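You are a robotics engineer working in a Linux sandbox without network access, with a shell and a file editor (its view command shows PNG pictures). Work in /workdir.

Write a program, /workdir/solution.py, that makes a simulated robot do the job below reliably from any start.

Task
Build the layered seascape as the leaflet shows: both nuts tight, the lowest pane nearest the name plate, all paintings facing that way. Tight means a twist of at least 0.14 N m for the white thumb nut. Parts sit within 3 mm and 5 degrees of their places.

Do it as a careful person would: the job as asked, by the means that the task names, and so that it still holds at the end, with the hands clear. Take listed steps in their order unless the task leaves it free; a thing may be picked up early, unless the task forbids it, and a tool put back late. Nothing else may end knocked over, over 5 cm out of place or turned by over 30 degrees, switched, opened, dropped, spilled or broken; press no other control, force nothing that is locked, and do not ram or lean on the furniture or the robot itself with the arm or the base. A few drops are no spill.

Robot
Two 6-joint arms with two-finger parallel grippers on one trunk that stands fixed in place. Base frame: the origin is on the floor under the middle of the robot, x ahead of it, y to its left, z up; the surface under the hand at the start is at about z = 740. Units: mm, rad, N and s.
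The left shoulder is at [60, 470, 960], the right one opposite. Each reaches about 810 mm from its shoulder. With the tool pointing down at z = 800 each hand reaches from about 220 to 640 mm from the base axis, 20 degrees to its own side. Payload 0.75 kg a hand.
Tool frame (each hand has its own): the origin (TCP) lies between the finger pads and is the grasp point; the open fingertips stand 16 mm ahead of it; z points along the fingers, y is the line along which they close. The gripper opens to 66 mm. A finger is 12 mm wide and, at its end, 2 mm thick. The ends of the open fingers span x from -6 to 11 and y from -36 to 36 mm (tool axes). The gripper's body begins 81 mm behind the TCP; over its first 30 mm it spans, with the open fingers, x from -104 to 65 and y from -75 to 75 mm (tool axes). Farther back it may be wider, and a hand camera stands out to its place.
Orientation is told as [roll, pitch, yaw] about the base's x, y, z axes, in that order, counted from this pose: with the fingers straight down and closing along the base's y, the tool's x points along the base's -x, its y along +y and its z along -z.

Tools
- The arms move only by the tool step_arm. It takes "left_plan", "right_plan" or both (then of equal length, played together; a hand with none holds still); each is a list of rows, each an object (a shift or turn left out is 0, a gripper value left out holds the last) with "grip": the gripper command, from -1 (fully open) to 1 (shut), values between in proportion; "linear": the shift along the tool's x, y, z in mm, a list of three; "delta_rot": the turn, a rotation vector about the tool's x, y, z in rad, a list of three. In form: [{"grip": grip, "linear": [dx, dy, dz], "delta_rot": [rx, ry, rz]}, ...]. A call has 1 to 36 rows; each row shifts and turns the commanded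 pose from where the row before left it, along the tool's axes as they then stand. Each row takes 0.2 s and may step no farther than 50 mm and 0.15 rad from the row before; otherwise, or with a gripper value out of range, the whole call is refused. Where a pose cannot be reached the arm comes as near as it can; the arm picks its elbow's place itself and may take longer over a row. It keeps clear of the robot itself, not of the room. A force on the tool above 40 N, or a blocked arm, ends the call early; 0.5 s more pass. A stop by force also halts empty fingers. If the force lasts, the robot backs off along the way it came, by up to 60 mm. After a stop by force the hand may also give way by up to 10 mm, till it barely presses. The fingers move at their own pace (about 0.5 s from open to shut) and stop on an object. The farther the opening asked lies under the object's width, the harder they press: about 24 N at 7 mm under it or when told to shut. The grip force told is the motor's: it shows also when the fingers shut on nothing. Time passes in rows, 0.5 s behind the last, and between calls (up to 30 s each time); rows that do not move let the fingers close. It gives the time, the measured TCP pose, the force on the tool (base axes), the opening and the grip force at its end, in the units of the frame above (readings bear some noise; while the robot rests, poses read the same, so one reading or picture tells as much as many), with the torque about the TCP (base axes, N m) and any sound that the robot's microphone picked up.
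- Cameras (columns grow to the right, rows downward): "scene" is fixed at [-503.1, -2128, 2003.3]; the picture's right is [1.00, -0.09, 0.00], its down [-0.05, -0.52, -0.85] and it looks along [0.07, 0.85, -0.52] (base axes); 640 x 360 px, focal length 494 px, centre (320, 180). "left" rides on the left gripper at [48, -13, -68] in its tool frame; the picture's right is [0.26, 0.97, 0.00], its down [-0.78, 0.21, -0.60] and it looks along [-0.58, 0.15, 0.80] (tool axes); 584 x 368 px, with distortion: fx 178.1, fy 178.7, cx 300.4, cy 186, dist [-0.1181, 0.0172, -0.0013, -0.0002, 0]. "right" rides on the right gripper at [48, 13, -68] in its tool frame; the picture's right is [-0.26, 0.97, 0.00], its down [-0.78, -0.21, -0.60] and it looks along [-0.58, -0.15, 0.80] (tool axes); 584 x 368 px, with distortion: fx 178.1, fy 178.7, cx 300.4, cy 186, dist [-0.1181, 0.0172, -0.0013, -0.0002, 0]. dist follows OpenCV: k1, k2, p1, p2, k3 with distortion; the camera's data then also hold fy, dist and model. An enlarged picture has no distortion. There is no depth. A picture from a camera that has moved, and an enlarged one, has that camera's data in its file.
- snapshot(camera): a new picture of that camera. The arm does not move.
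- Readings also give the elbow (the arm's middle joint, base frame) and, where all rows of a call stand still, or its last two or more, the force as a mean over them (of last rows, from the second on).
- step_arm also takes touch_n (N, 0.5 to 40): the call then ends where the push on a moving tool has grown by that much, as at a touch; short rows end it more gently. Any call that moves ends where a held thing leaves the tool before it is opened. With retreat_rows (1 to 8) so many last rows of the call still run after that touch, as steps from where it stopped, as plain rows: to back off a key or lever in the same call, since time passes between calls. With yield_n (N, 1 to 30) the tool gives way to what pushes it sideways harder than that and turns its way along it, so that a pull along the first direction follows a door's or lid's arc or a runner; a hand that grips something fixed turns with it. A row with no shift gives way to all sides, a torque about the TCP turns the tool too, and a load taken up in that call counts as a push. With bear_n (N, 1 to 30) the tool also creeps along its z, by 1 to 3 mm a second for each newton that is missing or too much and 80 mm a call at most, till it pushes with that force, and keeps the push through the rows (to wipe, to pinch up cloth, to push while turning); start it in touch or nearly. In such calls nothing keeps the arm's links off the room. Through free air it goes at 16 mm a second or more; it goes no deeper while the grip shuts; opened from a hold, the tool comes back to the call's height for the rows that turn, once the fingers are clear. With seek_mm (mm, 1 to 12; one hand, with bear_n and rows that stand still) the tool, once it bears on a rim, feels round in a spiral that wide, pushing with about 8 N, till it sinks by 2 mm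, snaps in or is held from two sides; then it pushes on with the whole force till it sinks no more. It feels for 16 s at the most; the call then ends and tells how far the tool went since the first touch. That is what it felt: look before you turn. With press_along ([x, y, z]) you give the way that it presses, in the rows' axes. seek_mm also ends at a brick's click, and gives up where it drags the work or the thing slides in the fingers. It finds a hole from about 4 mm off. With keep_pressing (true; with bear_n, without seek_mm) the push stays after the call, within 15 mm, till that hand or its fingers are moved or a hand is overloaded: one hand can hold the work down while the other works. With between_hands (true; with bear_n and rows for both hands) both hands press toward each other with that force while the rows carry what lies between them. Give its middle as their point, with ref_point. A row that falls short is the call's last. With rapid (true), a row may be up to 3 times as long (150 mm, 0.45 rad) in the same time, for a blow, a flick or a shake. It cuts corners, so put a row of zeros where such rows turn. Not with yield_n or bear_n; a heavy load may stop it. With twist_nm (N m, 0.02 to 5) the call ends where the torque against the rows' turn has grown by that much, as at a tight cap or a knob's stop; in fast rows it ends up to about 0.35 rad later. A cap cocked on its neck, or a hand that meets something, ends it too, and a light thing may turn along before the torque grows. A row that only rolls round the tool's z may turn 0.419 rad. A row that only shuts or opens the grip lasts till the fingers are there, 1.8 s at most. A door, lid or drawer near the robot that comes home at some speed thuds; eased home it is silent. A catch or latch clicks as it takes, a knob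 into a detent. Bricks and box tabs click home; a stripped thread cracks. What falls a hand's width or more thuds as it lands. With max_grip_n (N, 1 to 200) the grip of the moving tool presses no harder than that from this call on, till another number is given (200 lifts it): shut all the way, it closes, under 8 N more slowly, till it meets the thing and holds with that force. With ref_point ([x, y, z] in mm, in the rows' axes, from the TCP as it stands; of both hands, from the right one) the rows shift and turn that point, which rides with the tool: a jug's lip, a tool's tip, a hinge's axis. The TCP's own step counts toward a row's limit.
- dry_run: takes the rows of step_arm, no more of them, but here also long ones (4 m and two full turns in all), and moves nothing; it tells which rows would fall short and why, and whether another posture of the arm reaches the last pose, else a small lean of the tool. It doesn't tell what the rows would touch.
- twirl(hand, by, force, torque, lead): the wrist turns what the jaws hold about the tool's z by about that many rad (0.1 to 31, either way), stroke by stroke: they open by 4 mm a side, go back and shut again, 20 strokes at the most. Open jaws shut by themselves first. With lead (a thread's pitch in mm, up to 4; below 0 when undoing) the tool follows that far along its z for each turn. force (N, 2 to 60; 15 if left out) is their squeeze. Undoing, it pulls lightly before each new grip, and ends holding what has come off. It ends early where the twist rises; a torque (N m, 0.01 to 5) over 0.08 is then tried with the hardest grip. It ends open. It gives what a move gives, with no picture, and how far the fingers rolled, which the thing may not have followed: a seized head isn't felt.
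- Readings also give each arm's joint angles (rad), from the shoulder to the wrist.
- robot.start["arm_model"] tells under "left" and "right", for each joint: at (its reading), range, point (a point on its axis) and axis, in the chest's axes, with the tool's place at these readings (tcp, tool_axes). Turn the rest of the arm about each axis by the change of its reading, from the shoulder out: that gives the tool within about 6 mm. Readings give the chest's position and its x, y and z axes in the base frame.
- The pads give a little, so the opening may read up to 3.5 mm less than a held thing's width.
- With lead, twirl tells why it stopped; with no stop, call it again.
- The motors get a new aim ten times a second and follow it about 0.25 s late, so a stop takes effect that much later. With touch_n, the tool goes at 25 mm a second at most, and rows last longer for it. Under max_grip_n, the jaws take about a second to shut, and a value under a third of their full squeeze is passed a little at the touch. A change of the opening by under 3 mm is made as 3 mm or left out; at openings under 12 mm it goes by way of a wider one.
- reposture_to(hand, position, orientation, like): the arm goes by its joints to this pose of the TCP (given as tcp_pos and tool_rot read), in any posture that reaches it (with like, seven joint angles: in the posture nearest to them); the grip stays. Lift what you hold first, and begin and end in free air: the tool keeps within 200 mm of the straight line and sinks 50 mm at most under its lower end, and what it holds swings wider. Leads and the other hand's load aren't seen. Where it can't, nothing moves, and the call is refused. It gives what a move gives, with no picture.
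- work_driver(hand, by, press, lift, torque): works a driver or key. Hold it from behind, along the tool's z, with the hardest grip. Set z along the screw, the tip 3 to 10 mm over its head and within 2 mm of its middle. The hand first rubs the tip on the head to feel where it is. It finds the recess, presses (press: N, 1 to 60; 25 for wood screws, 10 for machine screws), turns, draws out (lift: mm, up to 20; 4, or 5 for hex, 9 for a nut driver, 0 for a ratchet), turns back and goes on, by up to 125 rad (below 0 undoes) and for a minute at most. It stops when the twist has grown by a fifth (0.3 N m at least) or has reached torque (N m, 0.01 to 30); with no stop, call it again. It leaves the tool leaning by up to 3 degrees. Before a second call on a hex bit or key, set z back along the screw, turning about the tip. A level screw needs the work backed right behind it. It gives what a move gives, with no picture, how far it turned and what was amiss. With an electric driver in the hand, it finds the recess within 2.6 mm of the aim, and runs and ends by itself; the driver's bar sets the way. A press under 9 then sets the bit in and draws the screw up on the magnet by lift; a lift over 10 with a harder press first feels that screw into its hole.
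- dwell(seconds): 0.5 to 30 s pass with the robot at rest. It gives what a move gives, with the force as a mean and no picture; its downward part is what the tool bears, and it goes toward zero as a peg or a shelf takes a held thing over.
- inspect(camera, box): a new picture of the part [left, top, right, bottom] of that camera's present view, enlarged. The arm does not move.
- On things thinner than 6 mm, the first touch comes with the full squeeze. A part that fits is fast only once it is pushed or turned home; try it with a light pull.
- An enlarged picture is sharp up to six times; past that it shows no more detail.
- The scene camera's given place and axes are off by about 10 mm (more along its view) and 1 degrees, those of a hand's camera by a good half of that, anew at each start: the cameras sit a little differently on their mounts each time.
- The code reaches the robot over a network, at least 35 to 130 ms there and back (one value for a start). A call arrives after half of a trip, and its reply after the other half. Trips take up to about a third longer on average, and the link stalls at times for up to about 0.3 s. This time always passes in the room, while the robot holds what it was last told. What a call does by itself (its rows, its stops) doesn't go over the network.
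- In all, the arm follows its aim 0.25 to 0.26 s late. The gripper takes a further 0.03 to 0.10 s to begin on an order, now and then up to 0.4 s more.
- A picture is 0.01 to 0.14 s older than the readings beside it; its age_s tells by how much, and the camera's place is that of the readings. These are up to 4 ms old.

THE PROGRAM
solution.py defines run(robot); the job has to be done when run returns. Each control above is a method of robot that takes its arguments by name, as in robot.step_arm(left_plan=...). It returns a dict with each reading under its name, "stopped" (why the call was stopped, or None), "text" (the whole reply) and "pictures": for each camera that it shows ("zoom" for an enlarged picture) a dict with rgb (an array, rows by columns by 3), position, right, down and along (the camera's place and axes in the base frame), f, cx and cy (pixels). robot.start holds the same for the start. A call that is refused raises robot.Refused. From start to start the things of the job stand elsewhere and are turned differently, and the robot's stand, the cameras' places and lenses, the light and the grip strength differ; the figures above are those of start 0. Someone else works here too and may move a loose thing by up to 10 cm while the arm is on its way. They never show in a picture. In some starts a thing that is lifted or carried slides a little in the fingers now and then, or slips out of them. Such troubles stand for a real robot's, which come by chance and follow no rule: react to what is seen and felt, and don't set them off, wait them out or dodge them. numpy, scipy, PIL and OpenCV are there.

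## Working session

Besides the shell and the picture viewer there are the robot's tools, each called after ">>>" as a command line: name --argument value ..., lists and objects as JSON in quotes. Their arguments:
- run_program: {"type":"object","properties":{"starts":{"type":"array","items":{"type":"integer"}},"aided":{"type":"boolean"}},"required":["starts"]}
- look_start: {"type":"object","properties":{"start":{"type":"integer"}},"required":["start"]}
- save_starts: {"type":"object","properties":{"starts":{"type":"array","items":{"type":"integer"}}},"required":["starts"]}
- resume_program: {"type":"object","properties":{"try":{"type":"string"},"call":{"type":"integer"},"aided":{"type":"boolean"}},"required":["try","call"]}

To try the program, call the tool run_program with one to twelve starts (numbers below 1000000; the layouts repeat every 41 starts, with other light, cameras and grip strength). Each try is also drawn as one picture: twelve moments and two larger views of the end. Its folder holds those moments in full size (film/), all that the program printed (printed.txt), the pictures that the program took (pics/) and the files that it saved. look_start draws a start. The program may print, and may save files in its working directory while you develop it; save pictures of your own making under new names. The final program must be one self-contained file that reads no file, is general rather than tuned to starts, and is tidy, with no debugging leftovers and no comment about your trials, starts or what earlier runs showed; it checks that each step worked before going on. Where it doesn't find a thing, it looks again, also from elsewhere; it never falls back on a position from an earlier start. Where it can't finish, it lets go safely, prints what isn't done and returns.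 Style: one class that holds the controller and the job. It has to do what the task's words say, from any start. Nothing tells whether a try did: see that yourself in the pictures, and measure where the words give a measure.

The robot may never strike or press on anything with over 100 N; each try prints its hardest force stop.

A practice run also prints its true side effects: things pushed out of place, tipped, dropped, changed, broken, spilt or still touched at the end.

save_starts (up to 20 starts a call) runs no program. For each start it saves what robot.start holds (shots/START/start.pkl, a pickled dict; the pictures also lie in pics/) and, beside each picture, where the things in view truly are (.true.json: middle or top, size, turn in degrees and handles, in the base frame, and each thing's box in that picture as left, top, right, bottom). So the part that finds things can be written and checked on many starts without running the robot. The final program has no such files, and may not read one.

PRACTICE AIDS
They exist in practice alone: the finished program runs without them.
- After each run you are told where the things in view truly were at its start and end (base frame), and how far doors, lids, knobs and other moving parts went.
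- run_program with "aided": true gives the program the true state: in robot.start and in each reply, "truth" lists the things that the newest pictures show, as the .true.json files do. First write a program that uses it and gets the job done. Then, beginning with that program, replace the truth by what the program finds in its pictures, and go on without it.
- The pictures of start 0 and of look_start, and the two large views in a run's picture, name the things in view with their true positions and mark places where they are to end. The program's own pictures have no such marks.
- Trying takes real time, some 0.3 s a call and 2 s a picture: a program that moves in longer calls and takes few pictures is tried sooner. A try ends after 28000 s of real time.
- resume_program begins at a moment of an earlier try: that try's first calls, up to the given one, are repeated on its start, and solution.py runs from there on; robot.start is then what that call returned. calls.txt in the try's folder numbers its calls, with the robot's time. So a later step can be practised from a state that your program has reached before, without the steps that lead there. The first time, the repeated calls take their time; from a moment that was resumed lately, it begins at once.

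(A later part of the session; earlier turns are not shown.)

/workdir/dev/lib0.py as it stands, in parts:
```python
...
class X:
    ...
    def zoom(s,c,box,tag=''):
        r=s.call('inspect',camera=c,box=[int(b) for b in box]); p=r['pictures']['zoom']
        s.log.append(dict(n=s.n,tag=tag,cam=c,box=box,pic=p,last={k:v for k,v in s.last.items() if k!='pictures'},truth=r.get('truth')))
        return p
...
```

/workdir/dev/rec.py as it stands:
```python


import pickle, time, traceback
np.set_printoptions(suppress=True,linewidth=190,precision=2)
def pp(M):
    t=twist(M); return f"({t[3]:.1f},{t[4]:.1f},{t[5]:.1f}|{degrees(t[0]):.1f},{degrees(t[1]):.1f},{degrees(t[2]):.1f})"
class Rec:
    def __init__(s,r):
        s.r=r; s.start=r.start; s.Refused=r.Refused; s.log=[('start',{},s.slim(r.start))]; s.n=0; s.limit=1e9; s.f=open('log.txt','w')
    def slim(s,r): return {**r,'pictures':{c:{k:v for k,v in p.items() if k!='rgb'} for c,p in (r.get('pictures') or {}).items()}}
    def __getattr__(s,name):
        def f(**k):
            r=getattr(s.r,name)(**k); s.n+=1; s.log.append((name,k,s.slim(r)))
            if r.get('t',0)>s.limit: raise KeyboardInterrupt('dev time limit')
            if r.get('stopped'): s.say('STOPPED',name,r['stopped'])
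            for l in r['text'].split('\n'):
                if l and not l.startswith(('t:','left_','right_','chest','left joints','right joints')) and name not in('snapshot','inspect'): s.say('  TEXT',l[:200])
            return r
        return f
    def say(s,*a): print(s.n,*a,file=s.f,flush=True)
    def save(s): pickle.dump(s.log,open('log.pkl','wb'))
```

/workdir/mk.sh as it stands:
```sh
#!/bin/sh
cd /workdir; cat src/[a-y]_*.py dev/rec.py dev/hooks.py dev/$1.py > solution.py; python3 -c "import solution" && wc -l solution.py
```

>>> run_program --starts '[40,410,411,413,415,416,419,424,428,434,439,448]' --aided false

```text
start 40: the program ran to its end; ended at 822 s after 484 calls; force stops 0; side effects: none; picture: runs/032_start40/film.png
truly, at the start (base frame, mm): seascape base middle [431.0, 30.0, 778.0], turned -89.0 degrees; light bar middle [271.0, -12.0, 758.0], turned 3.0 degrees; notched rail middle [434.0, 200.0, 763.0], turned 101.0 degrees; notched rail middle [443.0, -109.0, 763.0], turned -89.0 degrees; sand pane middle [305.0, -246.0, 775.0], turned -89.0 degrees; surf pane middle [283.0, 303.0, 781.0], turned -89.0 degrees; wave pane middle [415.0, -245.0, 787.0], turned -89.0 degrees; boat pane middle [368.0, 305.0, 793.0], turned -89.0 degrees; lighthouse pane middle [453.0, 306.0, 799.0], turned -89.0 degrees; hill pane middle [530.0, -264.0, 805.0], turned -89.0 degrees; sunset pane middle [545.0, 327.0, 811.0], turned -89.0 degrees; white thumb nut middle [265.0, -147.0, 759.0], turned -117.0 degrees; white thumb nut middle [264.0, 129.0, 759.0], turned 19.0 degrees; seascape board middle [501.0, 31.0, 751.0], turned -89.0 degrees; seascape leaflet middle [673.0, 33.0, 883.0], turned -89.0 degrees; teal t-shirt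 middle [423.0, -620.0, 770.0], its own corners (two of the hem, then the upper outer ends) [[346.0, -599.0, 742.0], [412.0, -649.0, 745.0], [411.0, -706.0, 741.0], [368.0, -531.0, 741.0]], the middle of its top edge [522.0, -645.0, 749.0], 18% lying open
truly, at the end (base frame, mm): seascape base middle [395.0, 40.0, 778.0], turned -95.0 degrees; light bar middle [396.0, 40.0, 771.0], turned 85.0 degrees; notched rail middle [401.0, 105.0, 785.0], turned 85.0 degrees; notched rail middle [390.0, -25.0, 785.0], turned -95.0 degrees; sand pane middle [330.0, 45.0, 806.0], turned -95.0 degrees; surf pane middle [352.0, 43.0, 812.0], turned -95.0 degrees; wave pane middle [374.0, 42.0, 818.0], turned -95.0 degrees; boat pane middle [396.0, 40.0, 824.0], turned -95.0 degrees; lighthouse pane middle [417.0, 38.0, 830.0], turned -95.0 degrees; hill pane middle [440.0, 36.0, 836.0], turned -95.0 degrees; sunset pane middle [461.0, 34.0, 842.0], turned -95.0 degrees; white thumb nut middle [389.0, -32.0, 807.0], turned 70.0 degrees; white thumb nut middle [401.0, 111.0, 807.0], turned 110.0 degrees; blue glass block middle [525.0, 478.0, 751.0], turned 75.0 degrees; teal t-shirt middle [423.0, -620.0, 770.0], its own corners (two of the hem, then the upper outer ends) [[346.0, -599.0, 742.0], [412.0, -649.0, 745.0], [411.0, -706.0, 741.0], [368.0, -531.0, 741.0]], the middle of its top edge [522.0, -645.0, 749.0], 18% lying open; blue glass block middle [608.0, 477.0, 751.0], turned -100.0 degrees
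The seascape is built.

start 410: the program ran to its end; ended at 152 s after 63 calls; force stops 0; side effects: none; picture: runs/032_start410/film.png
truly, at the start (base frame, mm): seascape base middle [535.0, 30.0, 778.0], turned -90.0 degrees; light bar middle [388.0, 13.0, 758.0], turned 10.0 degrees; notched rail middle [545.0, 169.0, 763.0], turned 90.0 degrees; notched rail middle [544.0, -144.0, 763.0], turned 91.0 degrees; sand pane middle [405.0, -245.0, 775.0], turned -90.0 degrees; surf pane middle [390.0, 305.0, 781.0], turned -90.0 degrees; wave pane middle [515.0, -245.0, 787.0], turned -90.0 degrees; boat pane middle [475.0, 305.0, 793.0], turned -90.0 degrees; lighthouse pane middle [560.0, 305.0, 799.0], turned -90.0 degrees; hill pane middle [630.0, -265.0, 805.0], turned -90.0 degrees; sunset pane middle [653.0, 325.0, 811.0], turned -90.0 degrees; white thumb nut middle [466.0, -101.0, 759.0], turned 167.0 degrees; white thumb nut middle [422.0, 285.0, 759.0], turned -178.0 degrees; seascape board middle [605.0, 30.0, 751.0], turned -90.0 degrees
truly, at the end (base frame, mm): seascape base middle [535.0, 30.0, 778.0], turned -90.0 degrees; light bar middle [388.0, 13.0, 758.0], turned 10.0 degrees; notched rail middle [545.0, 169.0, 763.0], turned 90.0 degrees; notched rail middle [544.0, -144.0, 763.0], turned 91.0 degrees; sand pane middle [405.0, -245.0, 775.0], turned -90.0 degrees; surf pane middle [390.0, 305.0, 781.0], turned -90.0 degrees; wave pane middle [515.0, -245.0, 787.0], turned -90.0 degrees; boat pane middle [475.0, 305.0, 793.0], turned -90.0 degrees; lighthouse pane middle [560.0, 305.0, 799.0], turned -90.0 degrees; hill pane middle [630.0, -265.0, 805.0], turned -90.0 degrees; sunset pane middle [653.0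, 325.0, 811.0], turned -90.0 degrees; white thumb nut middle [466.0, -101.0, 759.0], turned 167.0 degrees; white thumb nut middle [422.0, 285.0, 759.0], turned -178.0 degrees; teal t-shirt middle [523.0, -620.0, 770.0], its own corners (two of the hem, then the upper outer ends) [[446.0, -599.0, 742.0], [512.0, -649.0, 745.0], [511.0, -706.0, 741.0], [468.0, -531.0, 741.0]], the middle of its top edge [622.0, -645.0, 749.0], 18% lying open; blue glass block middle [625.0, 478.0, 751.0], turned 75.0 degrees
Stopped: no hand can turn the light bar over. Not done: the light bar, the rails, bringing the base within reach, the nuts, the sand pane, the surf pane, the wave pane, the boat pane, the lighthouse pane, the hill pane, the sunset pane, the last check.

start 411: the program ran to its end; ended at 875 s after 524 calls; force stops 0; side effects: none; picture: runs/032_start411/film.png
truly, at the start (base frame, mm): seascape base middle [535.0, 24.0, 778.0], turned -89.0 degrees; light bar middle [390.0, 34.0, 758.0], turned 7.0 degrees; notched rail middle [523.0, 177.0, 763.0], turned -110.0 degrees; notched rail middle [547.0, -115.0, 763.0], turned -89.0 degrees; sand pane middle [409.0, -253.0, 775.0], turned -89.0 degrees; surf pane middle [386.0, 297.0, 781.0], turned -89.0 degrees; wave pane middle [519.0, -252.0, 787.0], turned -89.0 degrees; boat pane middle [471.0, 298.0, 793.0], turned -89.0 degrees; lighthouse pane middle [556.0, 299.0, 799.0], turned -89.0 degrees; hill pane middle [634.0, -270.0, 805.0], turned -89.0 degrees; sunset pane middle [648.0, 320.0, 811.0], turned -89.0 degrees; white thumb nut middle [467.0, -219.0, 759.0], turned -22.0 degrees; white thumb nut middle [340.0, 254.0, 759.0], turned 17.0 degrees; seascape board middle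 [605.0, 25.0, 751.0], turned -89.0 degrees
truly, at the end (base frame, mm): seascape base middle [433.0, 27.0, 778.0], turned -96.0 degrees; light bar middle [432.0, 28.0, 771.0], turned 83.0 degrees; notched rail middle [440.0, 92.0, 785.0], turned 84.0 degrees; notched rail middle [426.0, -38.0, 785.0], turned -96.0 degrees; sand pane middle [367.0, 35.0, 806.0], turned -96.0 degrees; surf pane middle [389.0, 32.0, 812.0], turned -97.0 degrees; wave pane middle [411.0, 30.0, 818.0], turned -97.0 degrees; boat pane middle [433.0, 27.0, 824.0], turned -96.0 degrees; lighthouse pane middle [455.0, 25.0, 830.0], turned -97.0 degrees; hill pane middle [477.0, 22.0, 836.0], turned -97.0 degrees; sunset pane middle [497.0, 20.0, 842.0], turned -97.0 degrees; white thumb nut middle [425.0, -44.0, 807.0], turned -19.0 degrees; white thumb nut middle [441.0, 98.0, 807.0], turned 91.0 degrees; blue glass block middle [625.0, 478.0, 751.0], turned 75.0 degrees; teal t-shirt middle [523.0, -620.0, 770.0], its own corners (two of the hem, then the upper outer ends) [[446.0, -599.0, 742.0], [512.0, -649.0, 745.0], [511.0, -706.0, 741.0], [468.0, -531.0, 741.0]], the middle of its top edge [622.0, -645.0, 749.0], 18% lying open
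The seascape is built.

start 413: the program ran to its end; ended at 889 s after 511 calls; force stops 0; side effects: none; picture: runs/032_start413/film.png
truly, at the start (base frame, mm): seascape base middle [475.0, 32.0, 778.0], turned -90.0 degrees; light bar middle [298.0, -63.0, 758.0], turned 6.0 degrees; notched rail middle [484.0, 171.0, 763.0], turned 90.0 degrees; notched rail middle [486.0, -108.0, 763.0], turned -90.0 degrees; sand pane middle [347.0, -244.0, 775.0], turned -90.0 degrees; surf pane middle [329.0, 306.0, 781.0], turned -90.0 degrees; wave pane middle [457.0, -243.0, 787.0], turned -90.0 degrees; boat pane middle [414.0, 306.0, 793.0], turned -90.0 degrees; lighthouse pane middle [499.0, 307.0, 799.0], turned -90.0 degrees; hill pane middle [572.0, -263.0, 805.0], turned -90.0 degrees; sunset pane middle [591.0, 327.0, 811.0], turned -90.0 degrees; white thumb nut middle [346.0, -72.0, 759.0], turned 39.0 degrees; white thumb nut middle [351.0, 220.0, 759.0], turned -175.0 degrees; seascape board middle [545.0, 32.0, 751.0], turned -90.0 degrees
truly, at the end (base frame, mm): seascape base middle [398.0, 46.0, 778.0], turned -91.0 degrees; light bar middle [398.0, 46.0, 771.0], turned 89.0 degrees; notched rail middle [400.0, 111.0, 785.0], turned 89.0 degrees; notched rail middle [397.0, -19.0, 785.0], turned -91.0 degrees; sand pane middle [332.0, 47.0, 806.0], turned -91.0 degrees; surf pane middle [354.0, 47.0, 812.0], turned -91.0 degrees; wave pane middle [377.0, 46.0, 818.0], turned -91.0 degrees; boat pane middle [399.0, 46.0, 824.0], turned -91.0 degrees; lighthouse pane middle [420.0, 46.0, 830.0], turned -91.0 degrees; hill pane middle [443.0, 45.0, 836.0], turned -91.0 degrees; sunset pane middle [464.0, 45.0, 842.0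], turned -91.0 degrees; white thumb nut middle [397.0, -25.0, 807.0], turned -137.0 degrees; white thumb nut middle [400.0, 118.0, 807.0], turned 176.0 degrees; teal t-shirt middle [474.0, -570.0, 770.0], its own corners (two of the hem, then the upper outer ends) [[396.0, -549.0, 742.0], [462.0, -599.0, 745.0], [461.0, -656.0, 741.0], [418.0, -481.0, 741.0]], the middle of its top edge [572.0, -595.0, 749.0], 18% lying open; blue glass block middle [575.0, 528.0, 751.0], turned 75.0 degrees
The seascape is built.

start 415: the program ran to its end; ended at 1001 s after 568 calls; force stops 0; side effects: none; picture: runs/032_start415/film.png
truly, at the start (base frame, mm): seascape base middle [535.0, 13.0, 778.0], turned -89.0 degrees; light bar middle [376.0, -80.0, 758.0], turned -164.0 degrees; notched rail middle [478.0, 180.0, 763.0], turned 85.0 degrees; notched rail middle [548.0, -126.0, 763.0], turned -89.0 degrees; sand pane middle [410.0, -264.0, 775.0], turned -89.0 degrees; surf pane middle [386.0, 285.0, 781.0], turned -89.0 degrees; wave pane middle [520.0, -263.0, 787.0], turned -89.0 degrees; boat pane middle [470.0, 287.0, 793.0], turned -89.0 degrees; lighthouse pane middle [555.0, 288.0, 799.0], turned -89.0 degrees; hill pane middle [635.0, -281.0, 805.0], turned -89.0 degrees; sunset pane middle [648.0, 310.0, 811.0], turned -89.0 degrees; white thumb nut middle [706.0, -221.0, 759.0], turned -53.0 degrees; white thumb nut middle [343.0, 210.0, 759.0], turned 65.0 degrees; seascape board middle [605.0, 14.0, 751.0], turned -89.0 degrees
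truly, at the end (base frame, mm): seascape base middle [433.0, 33.0, 778.0], turned -95.0 degrees; light bar middle [433.0, 34.0, 771.0], turned -95.0 degrees; notched rail middle [438.0, 99.0, 785.0], turned 85.0 degrees; notched rail middle [428.0, -32.0, 785.0], turned -95.0 degrees; sand pane middle [367.0, 39.0, 806.0], turned -94.0 degrees; surf pane middle [390.0, 37.0, 812.0], turned -95.0 degrees; wave pane middle [411.0, 35.0, 818.0], turned -94.0 degrees; boat pane middle [433.0, 34.0, 824.0], turned -95.0 degrees; lighthouse pane middle [455.0, 32.0, 830.0], turned -95.0 degrees; hill pane middle [477.0, 30.0, 836.0], turned -95.0 degrees; sunset pane middle [499.0, 28.0, 842.0], turned -95.0 degrees; white thumb nut middle [427.0, -38.0, 807.0], turned 83.0 degrees; white thumb nut middle [439.0, 105.0, 807.0], turned -72.0 degrees; teal t-shirt middle [523.0, -620.0, 770.0], its own corners (two of the hem, then the upper outer ends) [[446.0, -599.0, 742.0], [512.0, -649.0, 745.0], [511.0, -706.0, 741.0], [468.0, -531.0, 741.0]], the middle of its top edge [622.0, -645.0, 749.0], 18% lying open; blue glass block middle [625.0, 478.0, 751.0], turned 75.0 degrees
The seascape is built.

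start 416: the program ran to its end; ended at 838 s after 491 calls; force stops 0; side effects: none; picture: runs/032_start416/film.png
truly, at the start (base frame, mm): seascape base middle [507.0, 31.0, 778.0], turned -86.0 degrees; light bar middle [327.0, 125.0, 758.0], turned -168.0 degrees; notched rail middle [507.0, 170.0, 763.0], turned 94.0 degrees; notched rail middle [486.0, -115.0, 763.0], turned -74.0 degrees; sand pane middle [398.0, -253.0, 775.0], turned -86.0 degrees; surf pane middle [343.0, 295.0, 781.0], turned -86.0 degrees; wave pane middle [508.0, -245.0, 787.0], turned -86.0 degrees; boat pane middle [427.0, 301.0, 793.0], turned -86.0 degrees; lighthouse pane middle [512.0, 307.0, 799.0], turned -86.0 degrees; hill pane middle [624.0, -256.0, 805.0], turned -86.0 degrees; sunset pane middle [603.0, 334.0, 811.0], turned -86.0 degrees; white thumb nut middle [347.0, -163.0, 759.0], turned -152.0 degrees; white thumb nut middle [308.0, 258.0, 759.0], turned -45.0 degrees; seascape board middle [577.0, 36.0, 751.0], turned -86.0 degrees
truly, at the end (base frame, mm): seascape base middle [414.0, 25.0, 778.0], turned -87.0 degrees; light bar middle [414.0, 25.0, 771.0], turned 93.0 degrees; notched rail middle [410.0, 90.0, 785.0], turned 93.0 degrees; notched rail middle [418.0, -40.0, 785.0], turned -87.0 degrees; sand pane middle [348.0, 21.0, 806.0], turned -87.0 degrees; surf pane middle [370.0, 23.0, 812.0], turned -87.0 degrees; wave pane middle [393.0, 24.0, 818.0], turned -87.0 degrees; boat pane middle [414.0, 25.0, 824.0], turned -87.0 degrees; lighthouse pane middle [436.0, 26.0, 830.0], turned -87.0 degrees; hill pane middle [458.0, 27.0, 836.0], turned -87.0 degrees; sunset pane middle [480.0, 29.0, 842.0], turned -87.0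 degrees; white thumb nut middle [418.0, -46.0, 807.0], turned 128.0 degrees; white thumb nut middle [410.0, 96.0, 807.0], turned -136.0 degrees; teal t-shirt middle [474.0, -570.0, 770.0], its own corners (two of the hem, then the upper outer ends) [[396.0, -549.0, 742.0], [462.0, -599.0, 745.0], [461.0, -656.0, 741.0], [418.0, -481.0, 741.0]], the middle of its top edge [572.0, -595.0, 749.0], 18% lying open; blue glass block middle [575.0, 528.0, 751.0], turned 75.0 degrees
The seascape is built.

start 419: the program ran to its end; ended at 974 s after 561 calls; force stops 0; side effects: none; picture: runs/032_start419/film.png
truly, at the start (base frame, mm): seascape base middle [486.0, 139.0, 778.0], turned -88.0 degrees; light bar middle [337.0, 133.0, 758.0], turned 2.0 degrees; notched rail middle [491.0, 278.0, 763.0], turned 92.0 degrees; notched rail middle [502.0, 0.0, 763.0], turned -88.0 degrees; sand pane middle [367.0, -141.0, 775.0], turned -88.0 degrees; surf pane middle [332.0, 408.0, 781.0], turned -88.0 degrees; wave pane middle [477.0, -137.0, 787.0], turned -88.0 degrees; boat pane middle [416.0, 411.0, 793.0], turned -88.0 degrees; lighthouse pane middle [501.0, 414.0, 799.0], turned -88.0 degrees; hill pane middle [592.0, -153.0, 805.0], turned -88.0 degrees; sunset pane middle [593.0, 438.0, 811.0], turned -88.0 degrees; white thumb nut middle [288.0, 80.0, 759.0], turned -85.0 degrees; white thumb nut middle [358.0, 14.0, 759.0], turned 51.0 degrees; seascape board middle [556.0, 141.0, 751.0], turned -88.0 degrees; teal t-shirt middle [474.0, -470.0, 770.0], its own corners (two of the hem, then the upper outer ends) [[396.0, -449.0, 742.0], [462.0, -499.0, 745.0], [461.0, -556.0, 741.0], [418.0, -381.0, 741.0]], the middle of its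 top edge [572.0, -495.0, 749.0], 18% lying open; seascape leaflet middle [728.0, 148.0, 883.0], turned -88.0 degrees
truly, at the end (base frame, mm): seascape base middle [389.0, 120.0, 778.0], turned -91.0 degrees; light bar middle [388.0, 120.0, 771.0], turned -91.0 degrees; notched rail middle [390.0, 186.0, 785.0], turned 89.0 degrees; notched rail middle [389.0, 55.0, 785.0], turned -91.0 degrees; sand pane middle [323.0, 121.0, 806.0], turned -91.0 degrees; surf pane middle [345.0, 121.0, 812.0], turned -91.0 degrees; wave pane middle [367.0, 120.0, 818.0], turned -91.0 degrees; boat pane middle [389.0, 121.0, 824.0], turned -91.0 degrees; lighthouse pane middle [411.0, 120.0, 830.0], turned -91.0 degrees; hill pane middle [433.0, 120.0, 836.0], turned -91.0 degrees; sunset pane middle [455.0, 120.0, 842.0], turned -91.0 degrees; white thumb nut middle [390.0, 192.0, 807.0], turned 7.0 degrees; white thumb nut middle [388.0, 49.0, 807.0], turned -40.0 degrees; teal t-shirt middle [474.0, -470.0, 770.0], its own corners (two of the hem, then the upper outer ends) [[396.0, -449.0, 742.0], [462.0, -499.0, 745.0], [461.0, -556.0, 741.0], [418.0, -381.0, 741.0]], the middle of its top edge [572.0, -495.0, 749.0], 18% lying open; seascape board middle [556.0, 141.0, 751.0], turned -88.0 degrees
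The seascape is built.

start 424: the program ran to its end; ended at 945 s after 550 calls; force stops 0; side effects: none; picture: runs/032_start424/film.png
truly, at the start (base frame, mm): seascape base middle [523.0, 25.0, 778.0], turned -90.0 degrees; light bar middle [354.0, 41.0, 758.0], turned 167.0 degrees; notched rail middle [533.0, 165.0, 763.0], turned 90.0 degrees; notched rail middle [537.0, -215.0, 763.0], turned -2.0 degrees; sand pane middle [393.0, -250.0, 775.0], turned -90.0 degrees; surf pane middle [377.0, 300.0, 781.0], turned -90.0 degrees; wave pane middle [503.0, -250.0, 787.0], turned -90.0 degrees; boat pane middle [462.0, 300.0, 793.0], turned -90.0 degrees; lighthouse pane middle [547.0, 300.0, 799.0], turned -90.0 degrees; hill pane middle [618.0, -270.0, 805.0], turned -90.0 degrees; sunset pane middle [640.0, 320.0, 811.0], turned -90.0 degrees; white thumb nut middle [372.0, 148.0, 759.0], turned -7.0 degrees; white thumb nut middle [409.0, 204.0, 759.0], turned 140.0 degrees; seascape board middle [593.0, 25.0, 751.0], turned -90.0 degrees; seascape leaflet middle [764.0, 26.0, 883.0], turned -90.0 degrees
truly, at the end (base frame, mm): seascape base middle [432.0, 15.0, 778.0], turned -97.0 degrees; light bar middle [432.0, 15.0, 771.0], turned -97.0 degrees; notched rail middle [440.0, 80.0, 785.0], turned 83.0 degrees; notched rail middle [424.0, -50.0, 785.0], turned -97.0 degrees; sand pane middle [367.0, 22.0, 806.0], turned -97.0 degrees; surf pane middle [389.0, 20.0, 812.0], turned -97.0 degrees; wave pane middle [410.0, 17.0, 818.0], turned -97.0 degrees; boat pane middle [432.0, 15.0, 824.0], turned -97.0 degrees; lighthouse pane middle [454.0, 12.0, 830.0], turned -97.0 degrees; hill pane middle [476.0, 9.0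, 836.0], turned -97.0 degrees; sunset pane middle [498.0, 7.0, 842.0], turned -97.0 degrees; white thumb nut middle [424.0, -56.0, 807.0], turned -6.0 degrees; white thumb nut middle [441.0, 86.0, 807.0], turned 133.0 degrees; teal t-shirt middle [523.0, -620.0, 770.0], its own corners (two of the hem, then the upper outer ends) [[446.0, -599.0, 742.0], [512.0, -649.0, 745.0], [511.0, -706.0, 741.0], [468.0, -531.0, 741.0]], the middle of its top edge [622.0, -645.0, 749.0], 18% lying open; blue glass block middle [625.0, 478.0, 751.0], turned 75.0 degrees
The seascape is built.

start 428: the program ran to its end; ended at 920 s after 534 calls; force stops 0; side effects: none; picture: runs/032_start428/film.png
truly, at the start (base frame, mm): seascape base middle [508.0, -47.0, 778.0], turned -177.0 degrees; light bar middle [304.0, -105.0, 758.0], turned -3.0 degrees; notched rail middle [495.0, 117.0, 763.0], turned 89.0 degrees; notched rail middle [443.0, -177.0, 763.0], turned 92.0 degrees; sand pane middle [344.0, -294.0, 775.0], turned -91.0 degrees; surf pane middle [343.0, 256.0, 781.0], turned -91.0 degrees; wave pane middle [454.0, -297.0, 787.0], turned -91.0 degrees; boat pane middle [428.0, 254.0, 793.0], turned -91.0 degrees; lighthouse pane middle [513.0, 252.0, 799.0], turned -91.0 degrees; hill pane middle [569.0, -319.0, 805.0], turned -91.0 degrees; sunset pane middle [606.0, 270.0, 811.0], turned -91.0 degrees; white thumb nut middle [380.0, -279.0, 759.0], turned -171.0 degrees; white thumb nut middle [388.0, 326.0, 759.0], turned 110.0 degrees; seascape board middle [551.0, -24.0, 751.0], turned -91.0 degrees; seascape leaflet middle [723.0, -28.0, 883.0], turned -91.0 degrees
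truly, at the end (base frame, mm): seascape base middle [383.0, -19.0, 778.0], turned -99.0 degrees; light bar middle [384.0, -19.0, 771.0], turned -99.0 degrees; notched rail middle [394.0, 46.0, 785.0], turned 80.0 degrees; notched rail middle [373.0, -84.0, 785.0], turned -99.0 degrees; sand pane middle [319.0, -9.0, 806.0], turned -100.0 degrees; surf pane middle [340.0, -12.0, 812.0], turned -99.0 degrees; wave pane middle [362.0, -16.0, 818.0], turned -99.0 degrees; boat pane middle [384.0, -19.0, 824.0], turned -99.0 degrees; lighthouse pane middle [405.0, -22.0, 830.0], turned -99.0 degrees; hill pane middle [427.0, -26.0, 836.0], turned -99.0 degrees; sunset pane middle [449.0, -30.0, 842.0], turned -99.0 degrees; white thumb nut middle [372.0, -90.0, 807.0], turned 22.0 degrees; white thumb nut middle [395.0, 52.0, 807.0], turned -165.0 degrees; blue glass block middle [575.0, 428.0, 751.0], turned 75.0 degrees; green glass block middle [572.0, 543.0, 751.0], turned -15.0 degrees; teal t-shirt middle [473.0, -670.0, 770.0], its own corners (two of the hem, then the upper outer ends) [[396.0, -649.0, 742.0], [462.0, -699.0, 745.0], [461.0, -756.0, 741.0], [418.0, -581.0, 741.0]], the middle of its top edge [572.0, -695.0, 749.0], 18% lying open
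The seascape is built.

start 434: the program ran to its end; ended at 1007 s after 580 calls; force stops 0; side effects: none; picture: runs/032_start434/film.png
truly, at the start (base frame, mm): seascape base middle [433.0, 40.0, 778.0], turned 90.0 degrees; light bar middle [434.0, 278.0, 758.0], turned -10.0 degrees; notched rail middle [545.0, 169.0, 763.0], turned 90.0 degrees; notched rail middle [515.0, -133.0, 763.0], turned 85.0 degrees; sand pane middle [405.0, -245.0, 775.0], turned -90.0 degrees; surf pane middle [390.0, 305.0, 781.0], turned -90.0 degrees; wave pane middle [515.0, -245.0, 787.0], turned -90.0 degrees; boat pane middle [475.0, 305.0, 793.0], turned -90.0 degrees; lighthouse pane middle [560.0, 305.0, 799.0], turned -90.0 degrees; hill pane middle [630.0, -265.0, 805.0], turned -90.0 degrees; sunset pane middle [652.0, 325.0, 811.0], turned -90.0 degrees; white thumb nut middle [564.0, -221.0, 759.0], turned 149.0 degrees; white thumb nut middle [421.0, 167.0, 759.0], turned -38.0 degrees; seascape board middle [605.0, 30.0, 751.0], turned -90.0 degrees
truly, at the end (base frame, mm): seascape base middle [437.0, 13.0, 778.0], turned -82.0 degrees; light bar middle [438.0, 14.0, 771.0], turned 98.0 degrees; notched rail middle [447.0, -52.0, 785.0], turned -82.0 degrees; notched rail middle [428.0, 78.0, 785.0], turned 98.0 degrees; sand pane middle [372.0, 4.0, 806.0], turned -82.0 degrees; surf pane middle [394.0, 7.0, 812.0], turned -82.0 degrees; wave pane middle [416.0, 10.0, 818.0], turned -82.0 degrees; boat pane middle [438.0, 13.0, 824.0], turned -82.0 degrees; lighthouse pane middle [459.0, 16.0, 830.0], turned -82.0 degrees; hill pane middle [481.0, 19.0, 836.0], turned -82.0 degrees; sunset pane middle [655.0, 325.0, 811.0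], turned -90.0 degrees; white thumb nut middle [447.0, -58.0, 807.0], turned -165.0 degrees; blue glass block middle [625.0, 478.0, 751.0], turned 75.0 degrees; teal t-shirt middle [524.0, -620.0, 770.0], its own corners (two of the hem, then the upper outer ends) [[446.0, -599.0, 742.0], [512.0, -649.0, 745.0], [511.0, -706.0, 741.0], [468.0, -531.0, 741.0]], the middle of its top edge [622.0, -645.0, 749.0], 18% lying open
Stopped: no hand can take the sunset pane to its place. Not done: the sunset pane, the last check.

start 439: the program ran to its end; ended at 892 s after 528 calls; force stops 0; side effects: none; picture: runs/032_start439/film.png
truly, at the start (base frame, mm): seascape base middle [485.0, -20.0, 778.0], turned -90.0 degrees; light bar middle [330.0, -57.0, 758.0], turned -4.0 degrees; notched rail middle [495.0, 119.0, 763.0], turned 90.0 degrees; notched rail middle [495.0, -159.0, 763.0], turned -90.0 degrees; sand pane middle [355.0, -295.0, 775.0], turned -90.0 degrees; surf pane middle [340.0, 255.0, 781.0], turned -90.0 degrees; wave pane middle [465.0, -295.0, 787.0], turned -90.0 degrees; boat pane middle [425.0, 255.0, 793.0], turned -90.0 degrees; lighthouse pane middle [510.0, 255.0, 799.0], turned -90.0 degrees; hill pane middle [580.0, -315.0, 805.0], turned -90.0 degrees; sunset pane middle [603.0, 275.0, 811.0], turned -90.0 degrees; white thumb nut middle [437.0, -255.0, 759.0], turned -5.0 degrees; white thumb nut middle [456.0, 372.0, 749.0], turned 35.0 degrees; seascape board middle [555.0, -20.0, 751.0], turned -90.0 degrees; seascape leaflet middle [727.0, -20.0, 883.0], turned -90.0 degrees
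truly, at the end (base frame, mm): seascape base middle [395.0, 21.0, 778.0], turned -96.0 degrees; light bar middle [395.0, 20.0, 771.0], turned -96.0 degrees; notched rail middle [401.0, 86.0, 785.0], turned 84.0 degrees; notched rail middle [389.0, -45.0, 785.0], turned -96.0 degrees; sand pane middle [329.0, 27.0, 806.0], turned -95.0 degrees; surf pane middle [351.0, 25.0, 812.0], turned -96.0 degrees; wave pane middle [373.0, 22.0, 818.0], turned -96.0 degrees; boat pane middle [395.0, 20.0, 824.0], turned -95.0 degrees; lighthouse pane middle [417.0, 18.0, 830.0], turned -95.0 degrees; hill pane middle [439.0, 16.0, 836.0], turned -96.0 degrees; sunset pane middle [460.0, 14.0, 842.0], turned -95.0 degrees; white thumb nut middle [388.0, -50.0, 807.0], turned -125.0 degrees; white thumb nut middle [402.0, 92.0, 807.0], turned -148.0 degrees; blue glass block middle [575.0, 428.0, 751.0], turned 75.0 degrees; green glass block middle [572.0, 543.0, 751.0], turned -15.0 degrees; teal t-shirt middle [473.0, -670.0, 770.0], its own corners (two of the hem, then the upper outer ends) [[396.0, -649.0, 742.0], [462.0, -699.0, 745.0], [461.0, -756.0, 741.0], [418.0, -581.0, 741.0]], the middle of its top edge [572.0, -695.0, 749.0], 18% lying open
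The seascape is built.

start 448: the program ran to its end; ended at 853 s after 506 calls; force stops 0; side effects: none; picture: runs/032_start448/film.png
truly, at the start (base frame, mm): seascape base middle [478.0, -31.0, 778.0], turned -90.0 degrees; light bar middle [317.0, -26.0, 758.0], turned -27.0 degrees; notched rail middle [487.0, 109.0, 763.0], turned 90.0 degrees; notched rail middle [489.0, -170.0, 763.0], turned -90.0 degrees; sand pane middle [349.0, -306.0, 775.0], turned -90.0 degrees; surf pane middle [332.0, 244.0, 781.0], turned -90.0 degrees; wave pane middle [459.0, -306.0, 787.0], turned -90.0 degrees; boat pane middle [417.0, 244.0, 793.0], turned -90.0 degrees; lighthouse pane middle [502.0, 244.0, 799.0], turned -90.0 degrees; hill pane middle [575.0, -325.0, 805.0], turned -90.0 degrees; sunset pane middle [594.0, 265.0, 811.0], turned -90.0 degrees; white thumb nut middle [324.0, -139.0, 759.0], turned -155.0 degrees; white thumb nut middle [386.0, 379.0, 750.0], turned 3.0 degrees; seascape board middle [548.0, -30.0, 751.0], turned -90.0 degrees
truly, at the end (base frame, mm): seascape base middle [407.0, 2.0, 778.0], turned -94.0 degrees; light bar middle [407.0, 2.0, 771.0], turned -93.0 degrees; notched rail middle [411.0, 67.0, 785.0], turned 86.0 degrees; notched rail middle [403.0, -63.0, 785.0], turned -94.0 degrees; sand pane middle [342.0, 6.0, 806.0], turned -94.0 degrees; surf pane middle [363.0, 5.0, 812.0], turned -93.0 degrees; wave pane middle [386.0, 3.0, 818.0], turned -94.0 degrees; boat pane middle [408.0, 2.0, 824.0], turned -94.0 degrees; lighthouse pane middle [429.0, 1.0, 830.0], turned -93.0 degrees; hill pane middle [451.0, -1.0, 836.0], turned -94.0 degrees; sunset pane middle [473.0, -2.0, 842.0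], turned -94.0 degrees; white thumb nut middle [403.0, -69.0, 807.0], turned 33.0 degrees; white thumb nut middle [412.0, 73.0, 807.0], turned 160.0 degrees; blue glass block middle [575.0, 428.0, 751.0], turned 75.0 degrees; green glass block middle [572.0, 543.0, 751.0], turned -15.0 degrees; blue glass block middle [658.0, 427.0, 751.0], turned -100.0 degrees
The seascape is built.
```

View /workdir/runs/032_start410/film.png

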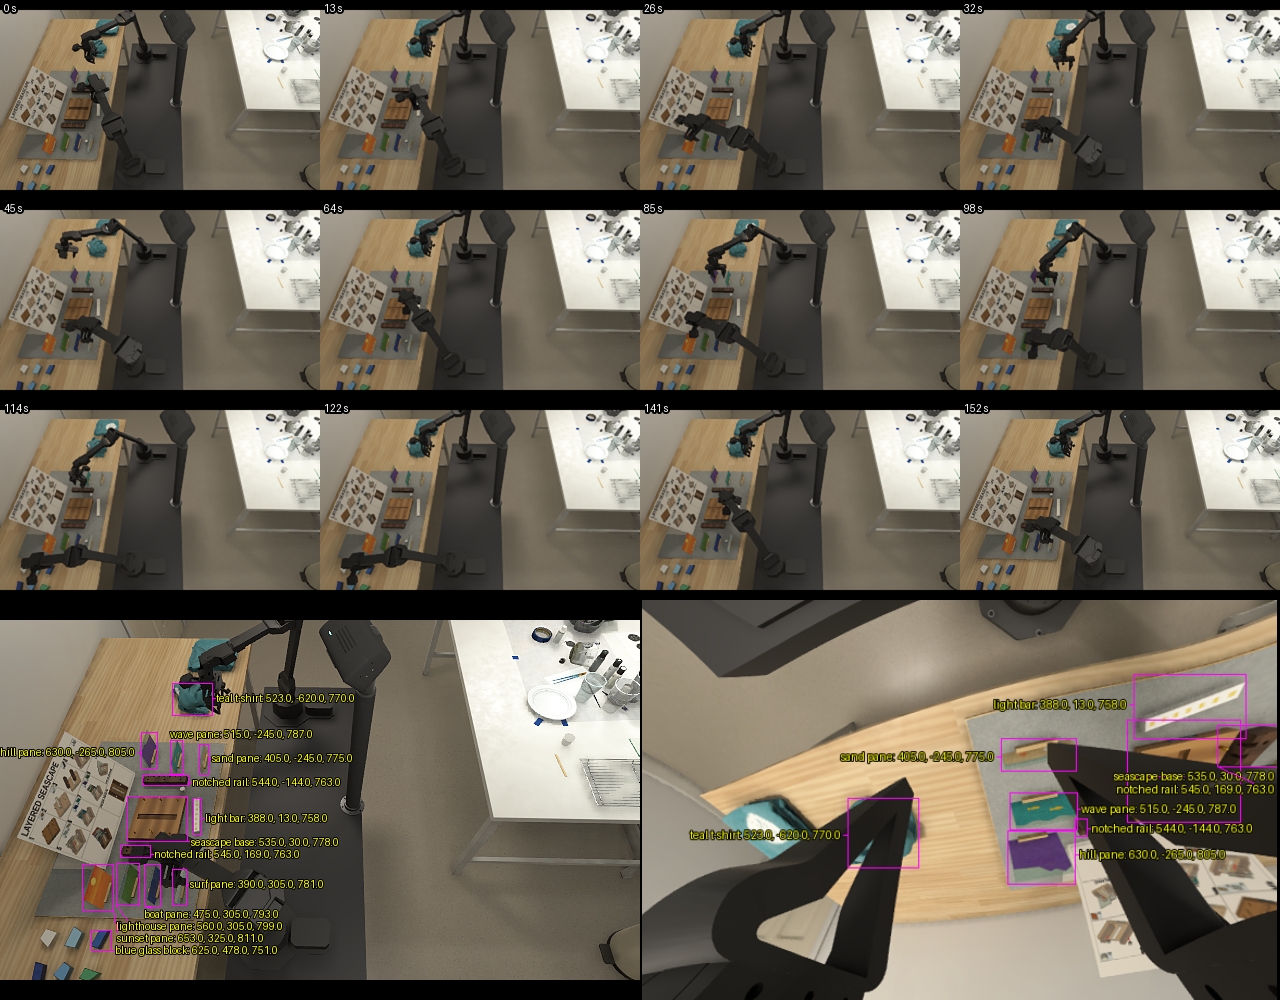

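```bash
cd /workdir; cp /tmp/final_032.py fallback_032.py; cat runs/032_start410/calls.txt | tr '\n' ';'; ls runs/032_start410/pics | grep png | tr '\n' ' '; cat dev/hooks.py | cut -c1-260; cat dev/j1.py; cat cfg.json; cat /tmp/t15.py
```

```text
1 1.1 s reposture_to;2 3.3 s step_arm;3 4.1 s reposture_to;4 5.8 s step_arm;5 7.0 s step_arm;6 7.1 s snapshot;7 10.2 s step_arm;8 10.3 s snapshot;9 12.9 s step_arm;10 13.0 s snapshot;11 16.9 s step_arm;12 17.0 s snapshot;13 19.9 s step_arm;14 20.0 s snapshot;15 22.8 s step_arm;16 23.0 s snapshot;17 25.8 s step_arm;18 25.9 s snapshot;19 28.0 s step_arm;20 29.2 s step_arm;21 29.3 s snapshot;22 32.4 s step_arm;23 32.5 s snapshot;24 35.1 s step_arm;25 35.3 s snapshot;26 39.1 s step_arm;27 39.2 s snapshot;28 42.1 s step_arm;29 42.2 s snapshot;30 45.0 s step_arm;31 45.3 s snapshot;32 48.1 s step_arm;33 48.2 s snapshot;34 50.3 s step_arm;35 63.6 s step_arm;36 63.8 s inspect;37 71.3 s step_arm;38 74.7 s step_arm;39 74.9 s inspect;40 84.9 s step_arm;41 85.0 s inspect;42 92.3 s step_arm;43 92.4 s inspect;44 98.0 s step_arm;45 98.1 s inspect;46 101.4 s step_arm;47 101.5 s inspect;48 105.5 s step_arm;49 105.6 s inspect;50 109.6 s step_arm;51 109.7 s inspect;52 113.7 s step_arm;53 113.9 s inspect;54 122.0 s step_arm;55 125.8 s step_arm;56 126.0 s inspect;57 130.8 s step_arm;58 130.9 s snapshot;59 140.7 s step_arm;60 140.8 s inspect;61 147.7 s step_arm;62 148.6 s step_arm;63 152.0 s step_arm;000_left.png 000_right.png 000_scene.png 007_left.png 009_left.png 012_left.png 014_left.png 017_left.png 019_left.png 022_left.png 025_right.png 028_right.png 030_right.png 033_right.png 035_right.png 038_right.png 040_right.png 045_zoom.png 049_zoom.png 052_zoom.png 055_zoom.png 058_zoom.png 060_zoom.png 063_zoom.png 065_zoom.png 068_zoom.png 072_zoom.png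 075_left.png 078_zoom.png 

def traced(r):
    class T(SeascapeBuilder):
        def see(s, view, thing, motion=None):
            s.fits=[]; c0=inv(s.camera(view))@s.frame(thing); out=super().see(view,thing,motion); c1=inv(s.camera(view))@s.frame(thing)
            r.say('  see',thing.name,out,' '.join(f'{f.share:.2f}/{f.size:.0f}/{f.surprise:.1f}' if f else '-' for f in s.fits),'moved',pp(inv(c0)@c1),'pose',pp(thing.pose))
            if SHOW and out is not None: s.draw(view,thing)
            return out
        def draw(s,view,thing):
            if not hasattr(view,'ov'): view.ov=cv2.resize(view.image.clip(0,255).astype(np.uint8),None,fx=2,fy=2,interpolation=cv2.INTER_CUBIC); view.n=getattr(view,'n',r.n)
            e=visible_edges(view,thing.shape,inv(s.camera(view))@s.frame(thing),s.lens(view),s.blockers(view,thing))
            if e is not None:
                for a in (e.pixels+.5)*2-.5: cv2.circle(view.ov,tuple(int(round(v*4)) for v in a),3,(255,0,255),-1,cv2.LINE_AA,2)
            cv2.imwrite(f'ov{view.n:03d}.jpg',view.ov[...,::-1])
        def photograph(s,*a,**k):
            v=super().photograph(*a,**k); v.n=r.n; s.tell(); return v
        def tell(s):
            old=s.__dict__.setdefault('told',set())
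            for t in r.log[-1][2].get('truth') or []:
                key=f"{t['name']} {t['centre']} yaw {t.get('yaw')} z {t.get('foot_top_z')} "+' '.join(f'{k}={v}' for k,v in t.items() if k not in('name','centre','yaw','foot_top_z','size','box','handles','boxes'))
                if key not in old: old.add(key); r.say('    TRUE',key[:200])
        def sight(s,*a,**k):
            f=super().sight(*a,**k); s.__dict__.setdefault('fits',[]).append(f); return f
        def glide(s,hand,poses,**k):
            out=super().glide(hand,poses,**k); r.say('  glide',hand,out,'miss',(s.tool(hand)-poses[-1])[:3,3],degrees(twist(s.tool(hand)@inv(poses[-1]))[:3]),'F',s.reply[hand+'_wrist_force'],'op',s.opening(hand),s.rel(hand)); return out
        def rel(s,hand):
            t=s.arms[hand].held
            return '' if t is None or not s.known(s.base) else 'in base '+pp(inv(s.frame(s.base))@s.frame(t))
        def travel(s,hand,goal,grip=None):
            out=super().travel(hand,goal,grip); r.say(' travel',hand,out,goal[:3,3],'miss',(s.tool(hand)-goal)[:3,3]); return out
        def grip(s,hand,opening):
            super().grip(hand,opening); r.say('  grip',hand,opening,'->',s.opening(hand),s.reply[hand+'_grasp_force'])
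        def roll(s,hand,goal,opening=None,**k):
            out=super().roll(hand,goal,opening,**k); r.say('  roll',hand,round(goal,2),opening,'at',round(float(-SIDE[hand]*s.arms[hand].q[5]),2),'twist',round(float(s.twist_felt(hand)),3),'op',s.opening(hand),s.reply[hand+'_grasp_force'],'F',s.reply[hand+'_wr
        def plan(s,thing,*a,**k):
            p=super().plan(thing,*a,**k); r.say('PLAN',thing.name,p.cost<1e9 and (p.hand,int(p.goal),round(float(p.cost),1),p.opening,pp(p.grasp@DOWN))); return p
        def survey(s):
            s.surveys=getattr(s,'surveys',0)+1
            if s.surveys>MAXSURVEY: raise KeyboardInterrupt('dev survey limit')
            return super().survey()
        def mark(s,name):
            r.limit=s.reply['t']+STEPLIMIT
            d={k:v for k,v in s.__dict__.items() if k not in('robot','fits','pick')}
            d['reply']={k:v for k,v in s.reply.items() if k!='pictures'}
            pickle.dump({k:v for k,v in _plain(d).items()},open(f'ck_{name}.pkl','wb')); r.say('MARK',name,'t',s.reply['t'])
    for name in ('pick','insert','release','locate','examine','match','find_name_plate','fetch','mount','drag','screw','review','post_watcher','set_down','home','stage','take_hold','entered','tighten','recover','search','make_way','straighten','true_up','turn_
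        if hasattr(SeascapeBuilder,name):
            def wrap_(name=name,f=getattr(SeascapeBuilder,name)):
                def g(s,*a,**k):
                    r.say(name.upper(),*[getattr(x,'name',x) for x in a if isinstance(x,str) or hasattr(x,'name')]); out=f(s,*a,**k)
                    r.say(name.upper(),'->',pp(out) if isinstance(out,np.ndarray) and out.shape==(4,4) else out if isinstance(out,(bool,np.bool_,type(None))) else '..'); return out
                return g
            setattr(T,name,wrap_())
    return T(r)
SHOW=True; MAXSURVEY=2; STEPLIMIT=480
FEATS={'whiteness':whiteness,'brownness':brownness}
def _plain(d):
    import copy
    d=copy.deepcopy(d)
    for t in d['things']:
        if hasattr(t,'feature'): t.feature=t.feature.__name__
    return d
def restore(B,path):
    d=pickle.load(open(path,'rb')); fresh=[dict(vars(t)) for t in B.things]; reply=B.reply
    B.__dict__.update(d); B.reply=reply
    for t,f in zip(B.things,fresh): t.__dict__.update({k:v for k,v in f.items() if k not in('pose','carrier') and not (t.kind=='base' and k in('shape','least_share'))}); t.shape.__dict__.setdefault('bold',0.12)
STEPS=[('found',lambda B:B.find_all()),('bar',lambda B:B.mount(B.bar,BAR_SEATS)),('rails',lambda B:B.fit_rails()),('near',lambda B:B.bring_base_near()),('nuts',lambda B:B.fit_nuts())]+[
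  (n,lambda B,k=k:B.mount(B.panes[k],pane_seat(k)[None])) for k,n in enumerate(PANES)]+[('true',lambda B:B.true_up())]
def run(robot):
    import json,os
    r=Rec(robot); cfg=json.load(open('/workdir/cfg.json')); names=[n for n,_ in STEPS]; first=0
    try:
        if cfg.get('from'):
            r.start={**r.start,'pictures':pickle.load(open('/workdir/shots/0/start.pkl','rb'))['pictures']}
        B=traced(r)
        if cfg.get('from'):
            restore(B,f"/workdir/runs/{cfg['try']}/ck_{cfg['from']}.pkl"); first=names.index(cfg['from'])+1
        r.limit=r.start['t']+STEPLIMIT
        for n,f in STEPS[first:names.index(cfg.get('to','sunset'))+1]: f(B); B.mark(n)
        for h in SIDE: B.withdraw(h)
    except (Exception,KeyboardInterrupt): traceback.print_exc(limit=-2); r.say(traceback.format_exc())
    finally: r.save()
{"to":"true"}
exec(open('/workdir/dev/rp.py').read())
# run the logged program, but at chosen calls try the new code on the same state
def probe(run,upto,hook,name):
    os.chdir('/tmp/w'); ns={}; exec(open(f'/workdir/runs/{run}/solution.py').read(),ns); R=Replay(run,upto); S=ns['SeascapeBuilder']; m=getattr(S,name); ns['SHOW']=False
    def f(s,*a,**k):
        import copy
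        B=SeascapeBuilder.__new__(SeascapeBuilder); d={k:v for k,v in s.__dict__.items() if k not in('robot','fits','pick')}
        hook(R.n,B,d,a); return m(s,*a,**k)
    setattr(S,name,f)
    try: ns['run'](R)
    except Stop: pass
import copy
def h1(n,B,d,a):
    if a[0].kind=='nut' and n in(43,47,94) and a[3]==5:
        d,a=copy.deepcopy((d,a)); B.__dict__.update(d); t,V,P=a[:3]; rows=[]
        for M in P:
            t.pose=M; x=B.sight(V[0],t.shape,lambda _:M,B.blockers(V[0],t),resting(M,*a[3:])); rows.append((round(float(x.share),2),round(x.size)))
        print(n,rows)
def h2(n,B,d,a):
    if a[1].kind in('rail','bar') and a[1].carrier is None:
        d,a=copy.deepcopy((d,a)); B.__dict__.update(d); v,t=a; ok=B.check(v,t); M=t.pose; t0=time.time(); B.match_along(t,v); print(n,t.name,ok,pp(M),'->',pp(t.pose),f'{time.time()-t0:.1f}s')
if __name__=='__main__':
    probe('031_start346',95,h1,'match'); probe('031_start333',80,h2,'check')
    for s in (330,338,367,352): probe(f'031_start{s}',126,h2,'check')
```

```bash
cd /workdir && python3 - <<'E'
from PIL import Image
import glob
fs=sorted(glob.glob('runs/032_start410/pics/*zoom.png'))+['runs/032_start410/pics/075_left.png']
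W=Image.new('RGB',(4*400,3*252))
for i,f in enumerate(fs[:12]): W.paste(Image.open(f).resize((400,252)),((i%4)*400,(i//4)*252))
W.save('/tmp/m.png'); print(fs)
E
echo '{"to":"bar"}' > cfg.json; ./mk.sh j1
```

```text
['runs/032_start410/pics/045_zoom.png', 'runs/032_start410/pics/049_zoom.png', 'runs/032_start410/pics/052_zoom.png', 'runs/032_start410/pics/055_zoom.png', 'runs/032_start410/pics/058_zoom.png', 'runs/032_start410/pics/060_zoom.png', 'runs/032_start410/pics/063_zoom.png', 'runs/032_start410/pics/065_zoom.png', 'runs/032_start410/pics/068_zoom.png', 'runs/032_start410/pics/072_zoom.png', 'runs/032_start410/pics/078_zoom.png', 'runs/032_start410/pics/075_left.png']
2230 solution.py
```

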